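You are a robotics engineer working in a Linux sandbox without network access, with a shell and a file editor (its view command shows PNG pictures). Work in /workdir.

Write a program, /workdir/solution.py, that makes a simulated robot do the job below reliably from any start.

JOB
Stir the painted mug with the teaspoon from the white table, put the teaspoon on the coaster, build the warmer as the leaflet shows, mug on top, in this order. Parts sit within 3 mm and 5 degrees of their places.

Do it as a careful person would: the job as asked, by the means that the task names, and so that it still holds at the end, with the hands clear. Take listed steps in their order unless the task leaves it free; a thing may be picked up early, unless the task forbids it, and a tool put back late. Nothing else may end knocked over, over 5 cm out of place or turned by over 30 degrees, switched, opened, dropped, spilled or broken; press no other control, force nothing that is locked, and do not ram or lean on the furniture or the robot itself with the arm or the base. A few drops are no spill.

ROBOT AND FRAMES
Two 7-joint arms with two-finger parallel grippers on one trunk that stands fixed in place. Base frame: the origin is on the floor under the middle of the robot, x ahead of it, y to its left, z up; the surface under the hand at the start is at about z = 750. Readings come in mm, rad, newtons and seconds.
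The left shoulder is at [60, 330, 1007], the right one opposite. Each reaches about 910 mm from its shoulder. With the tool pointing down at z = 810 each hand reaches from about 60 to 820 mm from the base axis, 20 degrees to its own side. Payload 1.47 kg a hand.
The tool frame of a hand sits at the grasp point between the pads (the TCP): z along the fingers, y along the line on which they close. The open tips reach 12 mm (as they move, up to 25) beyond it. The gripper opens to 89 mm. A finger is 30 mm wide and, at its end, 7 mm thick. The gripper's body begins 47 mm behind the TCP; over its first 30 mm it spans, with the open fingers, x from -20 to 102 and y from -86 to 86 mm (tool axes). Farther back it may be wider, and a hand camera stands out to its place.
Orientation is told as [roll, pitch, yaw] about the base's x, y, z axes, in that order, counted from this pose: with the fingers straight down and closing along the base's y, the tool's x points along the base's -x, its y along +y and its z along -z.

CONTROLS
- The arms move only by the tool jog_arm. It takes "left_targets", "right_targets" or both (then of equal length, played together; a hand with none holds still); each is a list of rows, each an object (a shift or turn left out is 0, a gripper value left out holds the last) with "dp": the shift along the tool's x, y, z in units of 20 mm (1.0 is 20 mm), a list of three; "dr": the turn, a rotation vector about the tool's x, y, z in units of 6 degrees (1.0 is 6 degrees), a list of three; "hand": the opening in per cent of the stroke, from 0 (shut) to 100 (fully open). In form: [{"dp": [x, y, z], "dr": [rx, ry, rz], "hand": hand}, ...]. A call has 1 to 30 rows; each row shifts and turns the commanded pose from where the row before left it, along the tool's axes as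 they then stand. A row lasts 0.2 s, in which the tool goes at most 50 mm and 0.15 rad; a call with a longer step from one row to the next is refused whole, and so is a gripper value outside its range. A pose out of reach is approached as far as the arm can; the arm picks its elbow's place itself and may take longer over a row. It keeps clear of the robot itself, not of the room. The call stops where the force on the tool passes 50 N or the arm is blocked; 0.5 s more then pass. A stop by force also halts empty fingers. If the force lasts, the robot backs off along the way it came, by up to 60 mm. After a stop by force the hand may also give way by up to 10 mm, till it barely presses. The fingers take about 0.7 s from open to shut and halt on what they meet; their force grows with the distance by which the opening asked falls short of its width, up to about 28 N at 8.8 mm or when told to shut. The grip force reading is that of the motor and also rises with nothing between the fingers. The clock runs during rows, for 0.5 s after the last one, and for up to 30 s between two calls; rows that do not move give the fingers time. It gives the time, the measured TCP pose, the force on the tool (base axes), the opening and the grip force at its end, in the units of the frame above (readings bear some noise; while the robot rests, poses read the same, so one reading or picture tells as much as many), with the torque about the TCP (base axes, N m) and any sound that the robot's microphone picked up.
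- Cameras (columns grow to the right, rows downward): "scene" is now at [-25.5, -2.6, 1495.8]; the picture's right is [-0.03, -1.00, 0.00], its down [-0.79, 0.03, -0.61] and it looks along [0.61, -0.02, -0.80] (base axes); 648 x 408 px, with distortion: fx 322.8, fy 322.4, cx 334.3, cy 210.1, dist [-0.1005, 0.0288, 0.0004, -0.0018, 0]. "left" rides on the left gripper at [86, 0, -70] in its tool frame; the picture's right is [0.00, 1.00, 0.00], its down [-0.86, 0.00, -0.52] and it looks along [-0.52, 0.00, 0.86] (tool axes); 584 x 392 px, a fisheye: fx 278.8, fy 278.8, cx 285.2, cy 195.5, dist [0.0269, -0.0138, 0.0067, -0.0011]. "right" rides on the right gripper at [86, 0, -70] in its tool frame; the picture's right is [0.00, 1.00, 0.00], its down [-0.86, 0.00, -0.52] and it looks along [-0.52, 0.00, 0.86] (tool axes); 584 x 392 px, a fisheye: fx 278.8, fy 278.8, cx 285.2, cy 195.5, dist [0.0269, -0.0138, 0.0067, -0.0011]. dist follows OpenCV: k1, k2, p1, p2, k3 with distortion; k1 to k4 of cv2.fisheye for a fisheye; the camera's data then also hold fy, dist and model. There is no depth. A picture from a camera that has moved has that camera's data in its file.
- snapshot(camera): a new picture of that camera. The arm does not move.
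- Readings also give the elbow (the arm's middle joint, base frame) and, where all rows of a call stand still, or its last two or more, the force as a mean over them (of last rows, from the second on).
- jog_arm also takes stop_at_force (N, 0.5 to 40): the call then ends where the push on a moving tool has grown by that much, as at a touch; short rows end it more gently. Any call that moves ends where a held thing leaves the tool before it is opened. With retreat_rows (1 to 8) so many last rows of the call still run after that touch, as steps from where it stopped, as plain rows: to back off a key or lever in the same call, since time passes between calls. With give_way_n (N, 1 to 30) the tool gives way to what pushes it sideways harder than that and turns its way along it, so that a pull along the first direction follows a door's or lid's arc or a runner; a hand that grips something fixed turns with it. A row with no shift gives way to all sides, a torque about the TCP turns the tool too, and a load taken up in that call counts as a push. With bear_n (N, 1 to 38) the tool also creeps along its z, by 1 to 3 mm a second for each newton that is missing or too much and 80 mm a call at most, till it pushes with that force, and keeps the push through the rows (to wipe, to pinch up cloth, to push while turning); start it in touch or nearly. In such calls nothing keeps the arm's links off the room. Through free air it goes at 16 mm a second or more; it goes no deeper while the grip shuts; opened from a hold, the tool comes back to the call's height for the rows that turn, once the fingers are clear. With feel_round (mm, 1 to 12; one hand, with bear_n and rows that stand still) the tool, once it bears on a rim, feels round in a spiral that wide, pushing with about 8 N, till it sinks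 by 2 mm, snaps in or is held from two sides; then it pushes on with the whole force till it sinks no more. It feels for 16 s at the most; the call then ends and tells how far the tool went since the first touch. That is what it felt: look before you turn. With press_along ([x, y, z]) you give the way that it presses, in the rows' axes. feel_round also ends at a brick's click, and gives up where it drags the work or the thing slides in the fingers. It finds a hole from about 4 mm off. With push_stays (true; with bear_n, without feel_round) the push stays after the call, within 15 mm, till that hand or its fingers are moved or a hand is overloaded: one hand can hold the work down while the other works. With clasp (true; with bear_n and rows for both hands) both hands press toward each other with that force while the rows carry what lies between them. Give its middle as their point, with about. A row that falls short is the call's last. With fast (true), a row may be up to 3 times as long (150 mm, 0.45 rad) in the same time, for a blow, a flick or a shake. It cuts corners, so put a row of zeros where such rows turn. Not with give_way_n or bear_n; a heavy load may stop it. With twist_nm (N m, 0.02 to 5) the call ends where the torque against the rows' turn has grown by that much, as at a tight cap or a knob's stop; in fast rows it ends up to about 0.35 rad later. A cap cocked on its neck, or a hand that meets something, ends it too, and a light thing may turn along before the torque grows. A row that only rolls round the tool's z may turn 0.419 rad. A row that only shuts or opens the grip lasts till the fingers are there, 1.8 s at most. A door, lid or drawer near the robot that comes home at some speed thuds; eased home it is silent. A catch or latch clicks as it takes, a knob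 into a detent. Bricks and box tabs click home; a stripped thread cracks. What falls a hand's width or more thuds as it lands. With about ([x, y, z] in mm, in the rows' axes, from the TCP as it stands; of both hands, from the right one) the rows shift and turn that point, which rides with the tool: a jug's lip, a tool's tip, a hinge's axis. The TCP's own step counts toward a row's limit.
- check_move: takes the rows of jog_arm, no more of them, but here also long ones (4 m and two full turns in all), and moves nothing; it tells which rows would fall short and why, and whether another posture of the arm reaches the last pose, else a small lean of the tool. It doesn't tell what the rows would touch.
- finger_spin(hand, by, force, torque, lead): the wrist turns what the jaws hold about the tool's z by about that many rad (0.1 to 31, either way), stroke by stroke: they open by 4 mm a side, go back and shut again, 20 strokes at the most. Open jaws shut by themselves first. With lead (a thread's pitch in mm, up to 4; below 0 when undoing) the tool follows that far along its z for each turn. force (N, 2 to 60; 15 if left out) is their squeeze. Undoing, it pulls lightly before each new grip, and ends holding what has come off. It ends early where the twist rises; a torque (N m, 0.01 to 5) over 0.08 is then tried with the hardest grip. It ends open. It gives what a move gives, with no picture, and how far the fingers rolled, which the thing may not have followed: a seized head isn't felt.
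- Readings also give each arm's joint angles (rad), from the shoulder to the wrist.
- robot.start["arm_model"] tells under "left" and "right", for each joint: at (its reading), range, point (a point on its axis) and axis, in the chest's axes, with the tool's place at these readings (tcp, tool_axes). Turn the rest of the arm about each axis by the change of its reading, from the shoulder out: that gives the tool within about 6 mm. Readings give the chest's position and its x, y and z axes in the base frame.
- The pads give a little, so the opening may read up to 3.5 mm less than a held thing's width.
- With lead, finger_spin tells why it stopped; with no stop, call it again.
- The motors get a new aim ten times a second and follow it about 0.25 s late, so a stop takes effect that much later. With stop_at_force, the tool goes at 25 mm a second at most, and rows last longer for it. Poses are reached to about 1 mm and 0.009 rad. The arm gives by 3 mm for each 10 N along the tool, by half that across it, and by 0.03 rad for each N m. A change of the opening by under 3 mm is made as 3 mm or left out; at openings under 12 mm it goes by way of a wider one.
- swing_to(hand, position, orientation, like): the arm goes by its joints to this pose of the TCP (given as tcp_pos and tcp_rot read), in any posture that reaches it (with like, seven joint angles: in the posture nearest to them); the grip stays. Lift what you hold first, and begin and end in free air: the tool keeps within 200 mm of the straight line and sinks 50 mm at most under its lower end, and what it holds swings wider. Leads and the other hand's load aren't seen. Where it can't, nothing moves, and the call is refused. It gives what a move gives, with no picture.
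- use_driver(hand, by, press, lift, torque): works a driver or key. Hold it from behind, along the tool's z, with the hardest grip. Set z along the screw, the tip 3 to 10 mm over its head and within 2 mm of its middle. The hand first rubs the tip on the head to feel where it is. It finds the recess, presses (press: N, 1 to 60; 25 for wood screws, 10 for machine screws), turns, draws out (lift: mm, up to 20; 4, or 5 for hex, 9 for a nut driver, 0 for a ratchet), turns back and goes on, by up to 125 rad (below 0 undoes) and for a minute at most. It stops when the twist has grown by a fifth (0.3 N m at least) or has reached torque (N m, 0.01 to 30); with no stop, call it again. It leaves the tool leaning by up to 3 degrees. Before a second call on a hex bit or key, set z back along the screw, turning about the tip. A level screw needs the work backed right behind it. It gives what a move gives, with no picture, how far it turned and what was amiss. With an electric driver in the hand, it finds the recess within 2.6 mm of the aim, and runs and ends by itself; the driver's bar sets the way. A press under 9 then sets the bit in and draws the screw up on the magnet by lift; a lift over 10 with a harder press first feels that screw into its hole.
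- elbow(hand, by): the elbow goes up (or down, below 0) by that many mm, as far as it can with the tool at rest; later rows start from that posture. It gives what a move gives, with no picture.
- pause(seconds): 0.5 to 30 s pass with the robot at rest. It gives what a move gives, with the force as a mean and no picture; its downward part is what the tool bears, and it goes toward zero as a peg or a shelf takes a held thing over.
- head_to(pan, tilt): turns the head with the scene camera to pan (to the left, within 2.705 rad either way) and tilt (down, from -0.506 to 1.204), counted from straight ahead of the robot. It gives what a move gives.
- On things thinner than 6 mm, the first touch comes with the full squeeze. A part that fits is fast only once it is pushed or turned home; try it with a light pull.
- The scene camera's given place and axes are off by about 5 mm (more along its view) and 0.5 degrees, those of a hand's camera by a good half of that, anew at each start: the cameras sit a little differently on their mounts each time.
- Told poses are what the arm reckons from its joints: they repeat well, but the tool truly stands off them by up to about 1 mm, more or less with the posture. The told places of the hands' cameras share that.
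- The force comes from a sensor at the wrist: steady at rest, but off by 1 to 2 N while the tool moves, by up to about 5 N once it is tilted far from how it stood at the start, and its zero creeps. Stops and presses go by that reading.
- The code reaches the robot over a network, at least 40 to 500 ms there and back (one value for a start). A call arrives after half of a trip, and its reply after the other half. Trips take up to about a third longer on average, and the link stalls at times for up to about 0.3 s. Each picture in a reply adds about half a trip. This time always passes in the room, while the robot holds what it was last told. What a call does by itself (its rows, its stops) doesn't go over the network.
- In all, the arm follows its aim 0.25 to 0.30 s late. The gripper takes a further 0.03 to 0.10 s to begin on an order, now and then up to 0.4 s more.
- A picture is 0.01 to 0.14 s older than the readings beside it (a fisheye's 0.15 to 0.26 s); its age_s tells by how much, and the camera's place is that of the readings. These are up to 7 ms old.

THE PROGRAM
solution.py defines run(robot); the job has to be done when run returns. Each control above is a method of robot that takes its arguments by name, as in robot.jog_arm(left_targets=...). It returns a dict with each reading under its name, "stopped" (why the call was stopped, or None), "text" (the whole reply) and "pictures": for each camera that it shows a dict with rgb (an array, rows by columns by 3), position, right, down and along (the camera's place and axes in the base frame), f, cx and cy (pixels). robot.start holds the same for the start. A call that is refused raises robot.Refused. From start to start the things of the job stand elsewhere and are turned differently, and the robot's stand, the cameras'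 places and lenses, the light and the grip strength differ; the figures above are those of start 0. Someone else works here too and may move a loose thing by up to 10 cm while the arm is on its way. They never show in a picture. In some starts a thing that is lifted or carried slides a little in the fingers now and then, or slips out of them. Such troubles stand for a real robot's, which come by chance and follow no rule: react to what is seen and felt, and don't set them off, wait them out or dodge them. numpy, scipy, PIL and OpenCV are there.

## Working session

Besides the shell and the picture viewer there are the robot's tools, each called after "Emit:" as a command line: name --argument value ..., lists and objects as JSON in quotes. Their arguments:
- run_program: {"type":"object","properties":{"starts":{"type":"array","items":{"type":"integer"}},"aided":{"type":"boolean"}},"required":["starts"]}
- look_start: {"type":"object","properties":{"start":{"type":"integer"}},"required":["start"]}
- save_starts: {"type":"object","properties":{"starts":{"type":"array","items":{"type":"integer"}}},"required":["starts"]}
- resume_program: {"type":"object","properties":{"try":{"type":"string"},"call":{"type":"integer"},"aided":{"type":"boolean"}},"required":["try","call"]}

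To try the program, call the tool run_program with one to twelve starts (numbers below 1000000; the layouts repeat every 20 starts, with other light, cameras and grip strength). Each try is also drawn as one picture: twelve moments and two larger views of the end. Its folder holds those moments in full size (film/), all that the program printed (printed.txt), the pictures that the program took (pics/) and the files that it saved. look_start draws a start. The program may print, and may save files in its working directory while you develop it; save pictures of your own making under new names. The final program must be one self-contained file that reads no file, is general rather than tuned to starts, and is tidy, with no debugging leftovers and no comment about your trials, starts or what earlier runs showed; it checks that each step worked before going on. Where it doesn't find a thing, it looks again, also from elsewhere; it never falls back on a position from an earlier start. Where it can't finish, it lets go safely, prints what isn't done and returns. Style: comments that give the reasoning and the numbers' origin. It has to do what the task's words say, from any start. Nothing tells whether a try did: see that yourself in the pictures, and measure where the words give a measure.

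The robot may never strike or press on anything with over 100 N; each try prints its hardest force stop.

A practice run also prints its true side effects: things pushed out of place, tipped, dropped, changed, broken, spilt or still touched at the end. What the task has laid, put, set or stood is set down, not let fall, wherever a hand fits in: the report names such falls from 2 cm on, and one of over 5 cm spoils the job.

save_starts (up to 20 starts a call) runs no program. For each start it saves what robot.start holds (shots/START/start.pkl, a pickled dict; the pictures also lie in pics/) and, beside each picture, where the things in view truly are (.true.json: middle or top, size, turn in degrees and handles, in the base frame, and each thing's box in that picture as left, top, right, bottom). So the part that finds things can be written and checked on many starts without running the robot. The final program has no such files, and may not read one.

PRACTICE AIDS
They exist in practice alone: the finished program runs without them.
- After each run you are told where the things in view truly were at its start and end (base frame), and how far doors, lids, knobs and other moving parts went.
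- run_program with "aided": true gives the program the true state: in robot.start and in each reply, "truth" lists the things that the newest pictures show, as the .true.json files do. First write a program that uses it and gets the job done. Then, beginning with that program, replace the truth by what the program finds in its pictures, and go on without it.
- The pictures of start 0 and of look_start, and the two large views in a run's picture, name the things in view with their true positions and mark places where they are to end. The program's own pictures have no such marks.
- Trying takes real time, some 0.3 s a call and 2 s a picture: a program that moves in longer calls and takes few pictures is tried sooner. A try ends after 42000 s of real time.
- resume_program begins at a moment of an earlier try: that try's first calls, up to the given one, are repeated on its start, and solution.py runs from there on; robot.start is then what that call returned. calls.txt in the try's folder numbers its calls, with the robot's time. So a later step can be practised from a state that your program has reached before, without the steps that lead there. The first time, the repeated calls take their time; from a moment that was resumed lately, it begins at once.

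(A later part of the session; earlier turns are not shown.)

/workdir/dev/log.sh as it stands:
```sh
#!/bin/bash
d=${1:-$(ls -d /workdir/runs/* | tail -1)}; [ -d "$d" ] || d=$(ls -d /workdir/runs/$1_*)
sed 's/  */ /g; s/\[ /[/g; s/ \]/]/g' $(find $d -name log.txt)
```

Emit:
run_program --starts '[1,2,3,4,5,6]' --aided true

```text
start 1: the program ran to its end; ended at 52 s after 38 calls; force stops 1, the hardest at 50 N; side effects: teaspoon is still touched; picture: runs/009_start1/film.png
truly, at the start (base frame, mm): teaspoon middle [413.0, -48.0, 757.0], turned -73.0 degrees; painted mug middle [426.0, 108.0, 801.0], turned -149.0 degrees; coaster middle [578.0, -279.0, 753.0], turned 135.0 degrees; warmer base middle [573.0, -47.0, 759.0], turned -77.0 degrees; warmer leg middle [492.0, 297.0, 793.0], turned -90.0 degrees; warmer leg middle [532.0, 297.0, 793.0], turned -90.0 degrees; warmer leg middle [492.0, 261.0, 793.0], turned -90.0 degrees; warmer leg middle [532.0, 261.0, 793.0], turned -90.0 degrees; tea light middle [470.0, 212.0, 768.0], turned 1.0 degrees; warmer grate middle [625.0, 255.0, 775.0], turned -90.0 degrees
truly, at the end (base frame, mm): teaspoon middle [410.0, -50.0, 757.0], turned -71.0 degrees; painted mug middle [426.0, 108.0, 801.0], turned -149.0 degrees; coaster middle [578.0, -279.0, 753.0], turned 135.0 degrees; warmer base middle [573.0, -47.0, 759.0], turned -77.0 degrees; warmer leg middle [492.0, 297.0, 793.0], turned -90.0 degrees; warmer leg middle [532.0, 297.0, 793.0], turned -90.0 degrees; warmer leg middle [492.0, 261.0, 793.0], turned -90.0 degrees; warmer leg middle [532.0, 261.0, 793.0], turned -90.0 degrees; tea light middle [470.0, 212.0, 768.0], turned 1.0 degrees; warmer grate middle [625.0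, 255.0, 775.0], turned -90.0 degrees; warmer board middle [580.0, 255.0, 762.0], turned -90.0 degrees; small dish middle [725.0, 140.0, 763.0], turned -90.0 degrees; kitchen scale tare button middle [522.0, 540.0, 769.0], slid to -0.0 (shut 0.0, open 2.0); warmer leaflet middle [800.0, -140.0, 883.0], turned -90.0 degrees; kitchen scale middle [605.0, 600.0, 759.0], turned -87.0 degrees
truly, parts that move: kitchen scale tare button slides from 0 (shut) to 2 (open) mm: -0 at the start, -0 to -0 on the way, -0 at the end; syrup bottle flip lid turns from 0 (shut) to 150 (open) degrees: -0 at the start, -0 to -0 on the way, -0 at the end
TROUBLE the right arm was stopped

start 2: the program ran to its end; ended at 51 s after 35 calls; force stops 0; side effects: none; picture: runs/009_start2/film.png
truly, at the start (base frame, mm): teaspoon middle [348.0, -133.0, 757.0], turned 16.0 degrees; painted mug middle [620.0, 139.0, 801.0], turned 88.0 degrees; coaster middle [586.0, -225.0, 753.0], turned 28.0 degrees; warmer base middle [519.0, -23.0, 759.0], turned -82.0 degrees; warmer leg middle [492.0, 347.0, 793.0], turned -90.0 degrees; warmer leg middle [532.0, 347.0, 793.0], turned -90.0 degrees; warmer leg middle [492.0, 311.0, 793.0], turned -90.0 degrees; warmer leg middle [532.0, 311.0, 793.0], turned -90.0 degrees; tea light middle [529.0, 265.0, 769.0], turned -122.0 degrees; warmer grate middle [625.0, 305.0, 775.0], turned -90.0 degrees
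truly, at the end (base frame, mm): teaspoon middle [348.0, -133.0, 757.0], turned 16.0 degrees; painted mug middle [620.0, 139.0, 801.0], turned 88.0 degrees; coaster middle [586.0, -225.0, 753.0], turned 28.0 degrees; warmer base middle [519.0, -23.0, 759.0], turned -82.0 degrees; warmer leg middle [492.0, 347.0, 793.0], turned -90.0 degrees; warmer leg middle [532.0, 347.0, 793.0], turned -90.0 degrees; warmer leg middle [492.0, 311.0, 793.0], turned -90.0 degrees; warmer leg middle [532.0, 311.0, 793.0], turned -90.0 degrees; tea light middle [529.0, 265.0, 769.0], turned -122.0 degrees; warmer grate middle [625.0, 305.0, 775.0], turned -90.0 degrees; kitchen scale tare button middle [522.0, 590.0, 769.0], slid to -0.0 (shut 0.0, open 2.0); kitchen scale middle [605.0, 650.0, 759.0], turned -87.0 degrees
truly, parts that move: kitchen scale tare button slides from 0 (shut) to 2 (open) mm: -0 at the start, -0 to -0 on the way, -0 at the end; syrup bottle flip lid turns from 0 (shut) to 150 (open) degrees: -0 at the start, -0 to -0 on the way, -0 at the end
TROUBLE the left arm finds no way

start 3: the program ran to its end; ended at 394 s after 239 calls; force stops 0; side effects: none; picture: runs/009_start3/film.png
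truly, at the start (base frame, mm): teaspoon middle [612.0, -210.0, 757.0], turned 1.0 degrees; painted mug middle [661.0, 44.0, 801.0], turned -3.0 degrees; coaster middle [638.0, -351.0, 753.0], turned 78.0 degrees; warmer base middle [668.0, -97.0, 759.0], turned -74.0 degrees; warmer leg middle [570.0, 241.0, 793.0], turned -96.0 degrees; warmer leg middle [610.0, 236.0, 793.0], turned -96.0 degrees; warmer leg middle [566.0, 205.0, 793.0], turned -96.0 degrees; warmer leg middle [606.0, 201.0, 793.0], turned -96.0 degrees; tea light middle [584.0, 161.0, 769.0], turned -96.0 degrees; warmer grate middle [698.0, 185.0, 775.0], turned -96.0 degrees
truly, at the end (base frame, mm): teaspoon middle [632.0, -346.0, 762.0], turned -28.0 degrees; painted mug middle [686.0, -93.0, 870.0], turned 16.0 degrees; coaster middle [638.0, -351.0, 753.0], turned 78.0 degrees; warmer base middle [667.0, -97.0, 759.0], turned -74.0 degrees; warmer leg middle [720.0, -126.0, 789.0], turned -70.0 degrees; warmer leg middle [697.0, -43.0, 789.0], turned 32.0 degrees; warmer leg middle [637.0, -150.0, 789.0], turned -164.0 degrees; warmer leg middle [614.0, -67.0, 789.0], turned -134.0 degrees; warmer grate middle [668.0, -97.0, 825.0], turned -74.0 degrees; warmer leaflet middle [900.0, -190.0, 883.0], turned -90.0 degrees; small dish middle [825.0, 90.0, 763.0], turned -90.0 degrees; warmer board middle [651.0, 190.0, 762.0], turned -95.0 degrees; lid middle [1030.0, 65.0, 844.0], turned -80.0 degrees; spice jar middle [1030.0, 65.0, 800.0], turned -80.0 degrees; syrup bottle flip lid middle [1025.0, 170.0, 921.0], turned to -0.0 degrees (shut 0.0, open 150.0)
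truly, parts that move: kitchen scale tare button slides from 0 (shut) to 2 (open) mm: -0 at the start, -0 to -0 on the way, -0 at the end; syrup bottle flip lid turns from 0 (shut) to 150 (open) degrees: -0 at the start, -0 to -0 on the way, -0 at the end

start 4: the program ran to its end; ended at 443 s after 253 calls; force stops 0; side effects: none; picture: runs/009_start4/film.png
truly, at the start (base frame, mm): teaspoon middle [478.0, -332.0, 757.0], turned -46.0 degrees; painted mug middle [467.0, -100.0, 801.0], turned -107.0 degrees; coaster middle [585.0, -475.0, 753.0], turned -77.0 degrees; warmer base middle [639.0, -176.0, 759.0], turned -68.0 degrees; warmer leg middle [542.0, 147.0, 793.0], turned -90.0 degrees; warmer leg middle [582.0, 147.0, 793.0], turned -90.0 degrees; warmer leg middle [542.0, 111.0, 793.0], turned -90.0 degrees; warmer leg middle [582.0, 111.0, 793.0], turned -90.0 degrees; tea light middle [564.0, 69.0, 769.0], turned -90.0 degrees; warmer grate middle [675.0, 105.0, 775.0], turned -90.0 degrees
truly, at the end (base frame, mm): teaspoon middle [582.0, -468.0, 762.0], turned -77.0 degrees; painted mug middle [646.0, -194.0, 870.0], turned -68.0 degrees; coaster middle [583.0, -475.0, 753.0], turned -77.0 degrees; warmer base middle [640.0, -176.0, 759.0], turned -68.0 degrees; warmer leg middle [696.0, -201.0, 789.0], turned -158.0 degrees; warmer leg middle [663.0, -120.0, 789.0], turned -53.0 degrees; warmer leg middle [616.0, -232.0, 789.0], turned -158.0 degrees; warmer leg middle [584.0, -152.0, 789.0], turned -38.0 degrees; warmer grate middle [641.0, -176.0, 825.0], turned -158.0 degrees; warmer leaflet middle [828.0, -281.0, 883.0], turned -90.0 degrees; small dish middle [775.0, -10.0, 763.0], turned -90.0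 degrees; warmer board middle [629.0, 105.0, 762.0], turned -90.0 degrees; lid middle [980.0, -35.0, 844.0], turned -80.0 degrees; spice jar middle [980.0, -35.0, 800.0], turned -80.0 degrees; syrup bottle flip lid middle [975.0, 70.0, 921.0], turned to -0.0 degrees (shut 0.0, open 150.0); lid middle [735.0, 225.0, 849.0], turned -75.0 degrees
truly, parts that move: kitchen scale tare button slides from 0 (shut) to 2 (open) mm: -0 at the start, -0 to -0 on the way, -0 at the end; syrup bottle flip lid turns from 0 (shut) to 150 (open) degrees: -0 at the start, -0 to -0 on the way, -0 at the end

start 5: the program ran to its end; ended at 73 s after 47 calls; force stops 0; side effects: teaspoon was dropped, not set down; teaspoon was let fall 7 cm into its place; picture: runs/009_start5/film.png
truly, at the start (base frame, mm): teaspoon middle [687.0, -380.0, 757.0], turned 15.0 degrees; painted mug middle [689.0, -70.0, 801.0], turned -70.0 degrees; coaster middle [527.0, -376.0, 753.0], turned 33.0 degrees; warmer base middle [621.0, -225.0, 759.0], turned 87.0 degrees; warmer leg middle [592.0, 147.0, 793.0], turned -90.0 degrees; warmer leg middle [632.0, 147.0, 793.0], turned -90.0 degrees; warmer leg middle [592.0, 111.0, 793.0], turned -90.0 degrees; warmer leg middle [632.0, 111.0, 793.0], turned -90.0 degrees; tea light middle [578.0, 38.0, 767.0], turned -156.0 degrees; warmer grate middle [725.0, 105.0, 775.0], turned -90.0 degrees
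truly, at the end (base frame, mm): teaspoon middle [697.0, -55.0, 818.0], turned -145.0 degrees; painted mug middle [689.0, -70.0, 801.0], turned -70.0 degrees; coaster middle [527.0, -376.0, 753.0], turned 33.0 degrees; warmer base middle [621.0, -225.0, 759.0], turned 87.0 degrees; warmer leg middle [592.0, 147.0, 793.0], turned -90.0 degrees; warmer leg middle [632.0, 147.0, 793.0], turned -90.0 degrees; warmer leg middle [592.0, 111.0, 793.0], turned -90.0 degrees; warmer leg middle [632.0, 111.0, 793.0], turned -90.0 degrees; tea light middle [578.0, 38.0, 767.0], turned -156.0 degrees; warmer grate middle [725.0, 105.0, 775.0], turned -90.0 degrees; warmer board middle [680.0, 105.0, 762.0], turned -90.0 degrees; small dish middle [825.0, -10.0, 763.0], turned -90.0 degrees; lid middle [785.0, 225.0, 849.0], turned -75.0 degrees; carob jar middle [785.0, 225.0, 801.0], turned -75.0 degrees; warmer leaflet middle [900.0, -290.0, 883.0], turned -90.0 degrees; lid middle [1030.0, -35.0, 844.0], turned -80.0 degrees
truly, parts that move: kitchen scale tare button slides from 0 (shut) to 2 (open) mm: -0 at the start, -0 to -0 on the way, -0 at the end; syrup bottle flip lid turns from 0 (shut) to 150 (open) degrees: -0 at the start, -0 to -0 on the way, -0 at the end
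TROUBLE the teaspoon slipped out of the fingers

start 6: the program ran to its end; ended at 55 s after 38 calls; force stops 1, the hardest at 50 N; side effects: teaspoon is still touched; picture: runs/009_start6/film.png
truly, at the start (base frame, mm): teaspoon middle [435.0, -123.0, 757.0], turned -103.0 degrees; painted mug middle [595.0, -19.0, 801.0], turned 133.0 degrees; coaster middle [517.0, -376.0, 753.0], turned -129.0 degrees; warmer base middle [564.0, -181.0, 759.0], turned -92.0 degrees; warmer leg middle [492.0, 197.0, 793.0], turned -90.0 degrees; warmer leg middle [532.0, 197.0, 793.0], turned -90.0 degrees; warmer leg middle [492.0, 161.0, 793.0], turned -90.0 degrees; warmer leg middle [532.0, 161.0, 793.0], turned -90.0 degrees; tea light middle [494.0, 122.0, 769.0], turned 93.0 degrees; warmer grate middle [625.0, 155.0, 775.0], turned -90.0 degrees
truly, at the end (base frame, mm): teaspoon middle [439.0, -123.0, 757.0], turned -101.0 degrees; painted mug middle [595.0, -19.0, 801.0], turned 133.0 degrees; coaster middle [517.0, -376.0, 753.0], turned -129.0 degrees; warmer base middle [564.0, -181.0, 759.0], turned -92.0 degrees; warmer leg middle [492.0, 197.0, 793.0], turned -90.0 degrees; warmer leg middle [532.0, 197.0, 793.0], turned -90.0 degrees; warmer leg middle [492.0, 161.0, 793.0], turned -90.0 degrees; warmer leg middle [532.0, 161.0, 793.0], turned -90.0 degrees; tea light middle [494.0, 122.0, 769.0], turned 93.0 degrees; warmer grate middle [625.0, 155.0, 775.0], turned -90.0 degrees; warmer board middle [580.0, 155.0, 762.0], turned -90.0 degrees; small dish middle [725.0, 40.0, 763.0], turned -90.0 degrees; warmer leaflet middle [800.0, -240.0, 883.0], turned -90.0 degrees; kitchen scale tare button middle [522.0, 440.0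, 769.0], slid to -0.0 (shut 0.0, open 2.0); carob jar middle [685.0, 275.0, 801.0], turned -75.0 degrees; lid middle [685.0, 275.0, 849.0], turned -75.0 degrees
truly, parts that move: kitchen scale tare button slides from 0 (shut) to 2 (open) mm: -0 at the start, -0 to -0 on the way, -0 at the end
TROUBLE the right arm was stopped
```

```bash
cd /workdir; for d in $(ls -d runs/* | tail -6); do echo "== $d"; dev/log.sh $d | grep -E "MOVED|SLID|BUMP|TROUBLE|DONE|touch True|SEAT.*\((1|-1|0, 1|0, -1)|left the|slip" | sed 's/\.0\b//g' | cut -c1-220; done
```

```text
== runs/009_start1
TROUBLE the right arm was stopped
== runs/009_start2
TROUBLE the left arm finds no way
== runs/009_start3
SEAT leg (1, 0) 14.1
SEAT leg (-1, 0) -0
DONE
== runs/009_start4
SEAT leg (1, 0) 14.1
SEAT leg (-1, 0) 0
SEAT leg (1, 0) 14.2
SEAT leg (-1, 0) 0.2
SEAT leg (1, 0) 14
SEAT leg (-1, 0) 14.1
SEAT leg (0, 1) 13.8
SEAT leg (0, -1) 14.4
SEAT leg (1, 1) 0.4
DONE
== runs/009_start5
SLID over teaspoon world [2.3 -2.6 1.8] tool [2.2 0.5 3.1] tilt 90 90 yaw -50 131
 . 73.2 r 24 [667.1 -38.1 917.1] F [0. 0.4 -0.2] w 0 j [85. -68. 67. 128.] stopped in row 16 (right hand): the held thing left the tool
TROUBLE the teaspoon slipped out of the fingers
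== runs/009_start6
TROUBLE the right arm was stopped
```

```bash
cd /workdir; ls -ld --time-style=full-iso runs/009*/film.png | cut -c35-; for s in 1 6 2; do echo == $s; dev/log.sh runs/009_start$s | tail -9 | cut -c1-250; done; echo == 5;  dev/log.sh runs/009_start5 | tail -16 | cut -c1-200; for s in 3 4; do dev/log.sh runs/009_start$s | grep -E "teaspoon"; done
```

```text
970-01-01 00:00:00.000000000 +0000 runs/009_start1/film.png
970-01-01 00:00:00.000000000 +0000 runs/009_start2/film.png
970-01-01 00:00:00.000000000 +0000 runs/009_start3/film.png
970-01-01 00:00:00.000000000 +0000 runs/009_start4/film.png
970-01-01 00:00:00.000000000 +0000 runs/009_start5/film.png
970-01-01 00:00:00.000000000 +0000 runs/009_start6/film.png
== 1
 . 46.4 r 3 [401.3 -7.6 801.8] F [0.7 -0.7 0.7] w 28.0 j [120. -25. 52. 139.]
 . 47.9 r 4 [401.3 -7.8 783.3] F [0.6 -0.3 0.7] w 28.0 j [120. -27. 49. 141.]
 . 49.9 r 8 [401.7 -7.4 778.1] F [0.4 -0.5 1.] w 28.0 j [120. -27. 49. 141.] stopped in row 7 (right hand): the force on the tool changed by as much as was asked
 . 50.7 r 1 [401.4 -7.4 779.1] F [0.8 -0.5 0.6] w 28.0 j [120. -27. 49. 141.]
 . 51.7 r 1 [401.9 -6.9 780.6] F [0.2 0.3 2.6] w 7.7 j [120. -27. 49. 141.] stops so far: 1, the hardest at 50 N stopped in row 1 (right hand): the force on the tool passed its limit at 50 N (the readings are from after the stop)
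TROUBLE the right arm was stopped
[('teaspoon', [410.0, -50.0, 757.0], 4), ('painted mug', [426.0, 108.0, 801.0], 0), ('coaster', [578.0, -279.0, 753.0], 0), ('warmer base', [573.0, -47.0, 759.0], 0), ('warmer leg', [492.0, 297.0, 793.0], 0), ('warmer leg', [532.0, 297.0, 793.0], 0),
[('teaspoon', [410.0, -50.0, 757.0], 4), ('painted mug', [426.0, 108.0, 801.0], 0), ('coaster', [578.0, -279.0, 753.0], 0), ('warmer base', [573.0, -47.0, 759.0], 0), ('warmer leg', [492.0, 297.0, 793.0], 0), ('warmer leg', [532.0, 297.0, 793.0], 0),
[('teaspoon', [410.0, -50.0, 757.0], 4), ('painted mug', [426.0, 108.0, 801.0], 0), ('coaster', [578.0, -279.0, 753.0], 0), ('warmer base', [573.0, -47.0, 759.0], 0), ('warmer leg', [492.0, 297.0, 793.0], 0), ('warmer leg', [532.0, 297.0, 793.0], 0),
== 6
 . 47.6 r 3 [444.8 -82.7 799.7] F [0.2 -0.1 0.3] w 28.0 j [125. -3. 44. -40.]
 . 49.5 r 4 [444.7 -82.3 781.] F [0.2 -0.2 0.3] w 28.0 j [125. -3. 41. -40.]
 . 51.5 r 8 [444.8 -82.6 776.9] F [0. -0.1 0.3] w 28.0 j [126. -3. 41. -40.] stopped in row 7 (right hand): the force on the tool changed by as much as was asked
 . 52.4 r 1 [445.1 -82.3 778.] F [-0.1 -0.2 0.1] w 28.0 j [125. -3. 41. -40.]
 . 53.6 r 1 [445.3 -81.9 779.1] F [0.3 0.1 3.] w 0.0 j [125. -3. 41. -40.] stops so far: 1, the hardest at 50 N stopped in row 1 (right hand): the force on the tool passed its limit at 50 N (the readings are from after the stop)
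TROUBLE the right arm was stopped
[('teaspoon', [439.0, -123.0, 757.0], 2), ('painted mug', [595.0, -19.0, 801.0], 0), ('coaster', [517.0, -376.0, 753.0], 0), ('warmer base', [564.0, -181.0, 759.0], 0), ('warmer leg', [492.0, 197.0, 793.0], 0), ('warmer leg', [532.0, 197.0, 793.0], 0
[('teaspoon', [439.0, -123.0, 757.0], 2), ('painted mug', [595.0, -19.0, 801.0], 0), ('coaster', [517.0, -376.0, 753.0], 0), ('warmer base', [564.0, -181.0, 759.0], 0), ('warmer leg', [492.0, 197.0, 793.0], 0), ('warmer leg', [532.0, 197.0, 793.0], 0
[('teaspoon', [439.0, -123.0, 757.0], 2), ('painted mug', [595.0, -19.0, 801.0], 0), ('coaster', [517.0, -376.0, 753.0], 0), ('warmer base', [564.0, -181.0, 759.0], 0), ('warmer leg', [492.0, 197.0, 793.0], 0), ('warmer leg', [532.0, 197.0, 793.0], 0
== 2
 . 38.7 r 12 [450.2 0.1 1081.6] F [-0.9 1.3 1.2] w 88.8 j [133. -8. 28. 29.]
 . 42.6 r 13 [600.3 -150.9 1021.] F [0. 0.4 0.5] w 88.8 j [100. 29. 64. -82.]
PLAN teaspoon 1.3 left 16 45
 . 48.0 r 20 [328.7 -640.1 1081.2] F [0.4 0.5 0.2] w 88.8 j [112. -8. 82. -21.]
 . 49.6 l 1 [329.5 639.8 1079.8] F [-0.3 0.1 -0.2] w 88.8 j [112. -9. 82. -21.]
TROUBLE the left arm finds no way
[('teaspoon', [348.0, -133.0, 757.0], 0), ('painted mug', [620.0, 139.0, 801.0], 0), ('coaster', [586.0, -225.0, 753.0], 0), ('warmer base', [519.0, -23.0, 759.0], 0), ('warmer leg', [492.0, 347.0, 793.0], 0), ('warmer leg', [532.0, 347.0, 793.0], 0)
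[('teaspoon', [348.0, -133.0, 757.0], 0), ('painted mug', [620.0, 139.0, 801.0], 0), ('coaster', [586.0, -225.0, 753.0], 0), ('warmer base', [519.0, -23.0, 759.0], 0), ('warmer leg', [492.0, 347.0, 793.0], 0), ('warmer leg', [532.0, 347.0, 793.0], 0)
[('teaspoon', [348.0, -133.0, 757.0], 0), ('painted mug', [620.0, 139.0, 801.0], 0), ('coaster', [586.0, -225.0, 753.0], 0), ('warmer base', [519.0, -23.0, 759.0], 0), ('warmer leg', [492.0, 347.0, 793.0], 0), ('warmer leg', [532.0, 347.0, 793.0], 0)
== 5
 . 50.3 r 3 [646.4 -390.5 799.4] F [0. 0.2 0.] w 27.5 j [104. 44. 46. 130.]
 . 51.8 r 4 [646.5 -390.4 782.1] F [0.1 0.2 0.2] w 27.5 j [104. 47. 45. 128.]
 . 54.0 r 8 [647. -391. 775.2] F [-0.3 0.5 2.3] w 27.5 j [104. 48. 44. 128.]
 . 54.8 r 1 [646.8 -390.9 775.2] F [0.3 0.3 0.9] w 27.5 j [104. 48. 44. 128.]
 . 55.9 r 1 [646.7 -390.9 775.3] F [-0.3 0.4 0.4] w 8.8 j [104. 48. 44. 128.]
held gripped teaspoon world [1. -0. 0.] tool [-1. -0.3 0.1] tilt 1 0 yaw 15.0 15
 . 58.0 r 6 [647.1 -391. 800.1] F [-0.1 0.1 -0.4] w 8.8 j [104. 45. 46. 129.]
held lifted teaspoon world [0.6 0.1 0.2] tool [-0.6 -0.1 -0.1] tilt 1 0 yaw 15.0 15
GOAL teaspoon 0.7 -40 82
 . 69.3 r 50 [668.9 -39.8 993.1] F [-0.1 0.2 -0.7] w 8.8 j [86. -69. 68. 121.]
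SLID over teaspoon world [2.3 -2.6 1.8] tool [2.2 0.5 3.1] tilt 90 90 yaw -50.0 131
 . 73.2 r 24 [667.1 -38.1 917.1] F [0. 0.4 -0.2] w 0.0 j [85. -68. 67. 128.] stopped in row 16 (right hand): the held thing left the tool
TROUBLE the teaspoon slipped out of the fingers
[('teaspoon', [697.0, -57.0, 818.0], 114), ('painted mug', [689.0, -70.0, 801.0], 0), ('coaster', [527.0, -376.0, 753.0], 0), ('warmer base', [621.0, -225.0, 759.0], 0), ('warmer leg', [592.0, 147.0, 
[('teaspoon', [697.0, -56.0, 818.0], 114), ('painted mug', [689.0, -70.0, 801.0], 0), ('coaster', [527.0, -376.0, 753.0], 0), ('warmer base', [621.0, -225.0, 759.0], 0), ('warmer leg', [592.0, 147.0, 
[('teaspoon', [697.0, -55.0, 818.0], 115), ('painted mug', [689.0, -70.0, 801.0], 0), ('coaster', [527.0, -376.0, 753.0], 0), ('warmer base', [621.0, -225.0, 759.0], 0), ('warmer leg', [592.0, 147.0, 
PLAN teaspoon 4.8 left 1 45
held gripped teaspoon world [-0. 1. 0.] tool [0. -1. 0.] tilt 0 0 yaw 0.0 1
held lifted teaspoon world [-0.1 1. 0.5] tool [0.3 -1. -0.4] tilt 0 0 yaw 0.0 1
GOAL teaspoon 0.8 207 -35
held over teaspoon world [-1.2 -0.3 -0.3] tool [1.2 0.3 -0.4] tilt 80 80 yaw -162.0 -154
held stirred teaspoon world [-0.5 -0.5 -0.3] tool [0.8 -0.2 -0.1] tilt 80 80 yaw -161.0 -154
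GOAL teaspoon 3.3 -27 45
held over teaspoon world [0.2 1. -0.7] tool [-0.8 -1. 0.3] tilt 1 0 yaw -28.0 -27
held close teaspoon world [-0.6 0.5 -0.5] tool [-0.9 -0.2 -0.2] tilt 1 0 yaw -28.0 -27
SEAT teaspoon (0, 0) -1.1
PLAN teaspoon 2.8 right 134 0
held gripped teaspoon world [0. -0. 0.] tool [-0. 0. 0.] tilt 1 0 yaw -47.0 -46
held lifted teaspoon world [-1.3 -0.1 -0.2] tool [0.8 -1. 0.2] tilt 1 0 yaw -47.0 -46
GOAL teaspoon 0.2 133 90
held over teaspoon world [-0.7 -1. 0.4] tool [0.4 -1.2 -0.3] tilt 90 90 yaw -120.0 96
held stirred teaspoon world [0.5 -0.4 0.3] tool [0.3 0.1 -0.7] tilt 89 90 yaw -64.0 42
GOAL teaspoon 0.0 103 0
held over teaspoon world [-0.5 -0.1 0.9] tool [0. -0.5 -0.9] tilt 2 0 yaw -78.0 -77
held close teaspoon world [0.2 0.4 1.3] tool [0.4 0.3 -1.3] tilt 2 0 yaw -78.0 -77
SEAT teaspoon (0, 0) -1.3
```

```bash
cd /workdir && ls -la . src dev runs && cat src/1_geom.py src/2_things.py
```

```text
.:
total 72
drwxr-xr-x  9 agent agent  4096 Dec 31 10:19 .
drwxr-xr-x 22 root  root   4096 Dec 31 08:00 ..
drwxr-xr-x  2 agent agent  4096 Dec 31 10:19 dev
drwxr-xr-x  2 agent agent  4096 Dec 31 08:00 pics
drwxr-xr-x 15 agent agent  4096 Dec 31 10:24 runs
drwxr-xr-x 22 agent agent  4096 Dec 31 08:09 shots
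-rw-r--r--  1 agent agent 31427 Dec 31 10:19 solution.py
drwxr-xr-x  2 agent agent  4096 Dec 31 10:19 src
drwxr-xr-x  3 agent agent  4096 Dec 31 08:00 start0
drwxr-xr-x  2 agent agent  4096 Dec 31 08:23 view

dev:
total 48
drwxr-xr-x 2 agent agent 4096 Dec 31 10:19 .
drwxr-xr-x 9 agent agent 4096 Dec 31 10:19 ..
-rw-r--r-- 1 agent agent 1598 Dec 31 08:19 base0.py
-rw-r--r-- 1 agent agent 3411 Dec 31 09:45 base1.py
-rw-r--r-- 1 agent agent 1681 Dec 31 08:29 cam.py
-rw-r--r-- 1 agent agent 8530 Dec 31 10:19 job_aided.py
-rwxr-xr-x 1 agent agent  164 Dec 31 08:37 log.sh
-rw-r--r-- 1 agent agent  828 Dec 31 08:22 mont.py
-rw-r--r-- 1 agent agent 1621 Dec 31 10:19 plantest.py
-rw-r--r-- 1 agent agent  667 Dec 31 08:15 summ.py

runs:
total 60
drwxr-xr-x 15 agent agent 4096 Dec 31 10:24 .
drwxr-xr-x  9 agent agent 4096 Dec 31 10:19 ..
drwxr-xr-x  4 agent agent 4096 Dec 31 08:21 002_start0
drwxr-xr-x  4 agent agent 4096 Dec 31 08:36 003_start0
drwxr-xr-x  4 agent agent 4096 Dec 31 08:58 004_start0
drwxr-xr-x  4 agent agent 4096 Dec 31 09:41 005_start0
drwxr-xr-x  4 agent agent 4096 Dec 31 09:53 006_start0
drwxr-xr-x  4 agent agent 4096 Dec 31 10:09 007_start0
drwxr-xr-x  4 agent agent 4096 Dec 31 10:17 008_start0
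drwxr-xr-x  4 agent agent 4096 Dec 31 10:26 009_start1
drwxr-xr-x  4 agent agent 4096 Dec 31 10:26 009_start2
drwxr-xr-x  4 agent agent 4096 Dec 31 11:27 009_start3
drwxr-xr-x  4 agent agent 4096 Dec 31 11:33 009_start4
drwxr-xr-x  4 agent agent 4096 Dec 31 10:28 009_start5
drwxr-xr-x  4 agent agent 4096 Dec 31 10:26 009_start6

src:
total 32
drwxr-xr-x 2 agent agent 4096 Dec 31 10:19 .
drwxr-xr-x 9 agent agent 4096 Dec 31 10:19 ..
-rw-r--r-- 1 agent agent 3771 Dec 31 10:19 1_geom.py
-rw-r--r-- 1 agent agent 3323 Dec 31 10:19 2_things.py
-rw-r--r-- 1 agent agent 7658 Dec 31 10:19 4_arm.py
-rw-r--r-- 1 agent agent 8145 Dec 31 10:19 5_plan.py
"""Stir the mug, lay the teaspoon on the coaster, build the mug warmer.

The leaflet's steps: (1) the base, (2) the tea light into its pocket, (3) four
legs, pins up, into its sockets, (4) the grate, tabs up, onto the pins, (5) the
mug onto the middle of the grate, its handle running the way the tabs run.

Things are found by colour in top views and then measured by fitting their
edges in the hand cameras' pictures. For every thing that is carried, the arm,
the grip and the final turn are chosen together, by reach and by clearance.
Lengths are in mm, angles in degrees, forces in N; poses are 4 x 4 matrices.
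"""
import itertools

import cv2
import numpy as np
from scipy import ndimage
from scipy.spatial.transform import Rotation

TABLE = 750.0
X, Y, Z = np.eye(3)
inv = np.linalg.inv
norm = np.linalg.norm


class Trouble(Exception):
    """A step went wrong; it may be tried again after a fresh look."""


# ------------------------------------------------------------------ geometry

def frame(position=(0, 0, 0), axes=None):
    pose = np.eye(4)
    pose[:3, 3] = position
    if axes is not None:
        pose[:3, :3] = axes
    return pose


def shift(x=0.0, y=0.0, z=0.0):
    return frame((x, y, z))


def turn(axis, degrees):
    return frame(axes=Rotation.from_rotvec(axis * degrees, degrees=True).as_matrix())


def carry(pose, points):
    """Points of a frame, told in the frame above it (for one pose or many)."""
    return np.asarray(points, float) @ np.swapaxes(pose[..., :3, :3], -1, -2) + (
        pose[:3, 3] if pose.ndim == 2 else pose[..., None, :3, 3])


def wrap(degrees):
    return (degrees + 180) % 360 - 180


def bearing(vector):
    return np.degrees(np.arctan2(vector[1], vector[0]))


def unit(vectors):
    return vectors / (norm(vectors, axis=-1, keepdims=True) + 1e-9)


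def dot(a, b):
    return np.sum(a * b, axis=-1)


def angle(a, b):
    return np.degrees(np.arccos(np.clip(dot(unit(a), unit(b)), -1, 1)))


def gap(a, b):
    """Distance and angle between two poses."""
    return (norm(a[:3, 3] - b[:3, 3]),
            np.degrees(Rotation.from_matrix(a[:3, :3].T @ b[:3, :3]).magnitude()))


def raised(pose, height):
    return shift(z=height) @ pose


def aim(heading, tilt):
    """The tool pointing down, its camera on the side `heading`; `tilt` swings
    the fingers to that side, which brings the camera on top."""
    return turn(Z, heading) @ turn(Y, -tilt) @ np.diag([1.0, -1.0, -1.0, 1.0])


def heading_of(pose):
    return bearing(pose[:3, 1]) + 90


def line(start, end, step=40.0, spin=7.5, long_way=False):
    """Poses after `start` up to `end`, within a row's limits (50 mm, 8.6 deg).
    Heading and tilt change apart, so that a level load stays level."""
    swing = wrap(heading_of(end) - heading_of(start))
    if long_way:
        swing -= np.copysign(360, swing)
    rest = Rotation.from_matrix((inv(start) @ turn(Z, -swing) @ end)[:3, :3]).as_rotvec(degrees=True)
    way = end[:3, 3] - start[:3, 3]
    count = max(1, int(np.ceil(max(norm(way) / step, (abs(swing) + norm(rest)) / spin) - 1e-6)))
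    part = np.arange(1, count + 1)[:, None] / count
    poses = np.tile(np.eye(4), (count, 1, 1))
    poses[:, :3, 3] = start[:3, 3] + part * way
    poses[:, :3, :3] = (Rotation.from_rotvec(part * swing * Z, degrees=True).as_matrix() @ start[:3, :3]
                        @ Rotation.from_rotvec(part * rest, degrees=True).as_matrix())
    return list(poses)


def shell(xs, ys, zs, step):
    """Points on the faces of a box, given by its three ranges."""
    ticks = [np.linspace(a, b, int(np.ceil(abs(b - a) / step)) + 1) for a, b in (xs, ys, zs)]
    points = np.stack(np.meshgrid(*ticks), -1).reshape(-1, 3)
    return points[((points == points.min(0)) | (points == points.max(0))).any(1)]


# -------------------------------------------------------------------- things
# Sizes were measured in rectified close-ups. A thing's frame has its origin in
# the middle of its underside, z up; x points to the spoon's bowl, to the mug's
# handle, along the grate's tabs, and on the board from the rack to the grate.

SOCKETS = [(43, 43), (43, -43), (-43, -43), (-43, 43)]      # also the grate's holes
RACK_HOLES = [(-88, 6), (-88, 42), (-48, 6), (-48, 42)]
BASE_TOP, BASE_FLOOR = 18.0, 4.0    # the pocket and the sockets are equally deep
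BOARD_TOP, RACK_TOP, RAIL_TOP = 8.0, 24.0, 16.0
LEG_SHOULDER, LEG_TOP = 62.0, 70.0
PLATE = 3.0                         # the grate's thickness
COASTER_TOP = 6.0
MUG_RIM, MUG_FLOOR, MUG_RADIUS = 103.0, 7.0, 40.5
BOWL = np.array([47.0, 0.0, 6.0])   # middle of the spoon's bowl, 23 mm behind its tip

# What a thing fills: (x, y, half length, half width or None if round, top).
SOLIDS = {
    'teaspoon': [(-22, 0, 48, 4, 12), (47, 0, 23, 14, 14)],
    'mug': [(0, 0, MUG_RADIUS, None, MUG_RIM), (58, 0, 20, 7, 97)],
    'coaster': [(0, 0, 50, None, COASTER_TOP)],
    'base': [(0, 0, 56, 56, BASE_TOP)],
    'board': [(0, 0, 105, 60, BOARD_TOP), (-68, 24, 35, 32, RACK_TOP)],
    'tea light': [(0, 0, 19, None, 16)],
    'leg': [(0, 0, 6, None, LEG_TOP)],
    'grate': [(0, 0, 55, 55, PLATE), (0, 53.5, 30, 1.5, 19), (0, -53.5, 30, 1.5, 19)],
}


class Thing:
    """A thing and where it is believed to be. It rides along with its parent:
    the board or base it sits in, or the hand that holds it."""

    def __init__(self, kind, pose=None, parent=None):
        self.kind, self.parent = kind, parent
        self.local = pose

    @property
    def pose(self):
        return self.local if self.parent is None else self.parent.pose @ self.local

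    @pose.setter
    def pose(self, pose):
        self.local = pose if self.parent is None else inv(self.parent.pose) @ pose

    @property
    def place(self):
        return self.pose[:3, 3]

    def ride_on(self, parent):
        pose = self.pose
        self.parent = parent
        self.pose = pose

    def skin(self):
        """Points on its surface, in its own frame."""
        parts = []
        for x, y, length, width, top in SOLIDS[self.kind]:
            if width is None:
                parts.append([(x + length * np.cos(a), y + length * np.sin(a), z)
                              for a in np.arange(12) * np.pi / 6 for z in np.linspace(0, top, 4)])
            else:
                parts.append(shell((x - length, x + length), (y - width, y + width), (0, top), 20))
        return np.vstack(parts)

    def distance(self, points):
        """How far points of the base frame are from it (below 0: inside)."""
        own = carry(inv(self.pose), points)
        nearest = np.inf
        for x, y, length, width, top in SOLIDS[self.kind]:
            dx, dy = own[..., 0] - x, own[..., 1] - y
            side = np.hypot(dx, dy) - length if width is None else corner(abs(dx) - length, abs(dy) - width)
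            nearest = np.minimum(nearest, corner(side, abs(own[..., 2] - top / 2) - top / 2))
        return nearest


def corner(a, b):
    """Signed distance from a right-angled corner, given those from its sides."""
    return np.hypot(np.maximum(a, 0), np.maximum(b, 0)) + np.minimum(np.maximum(a, b), 0)
```

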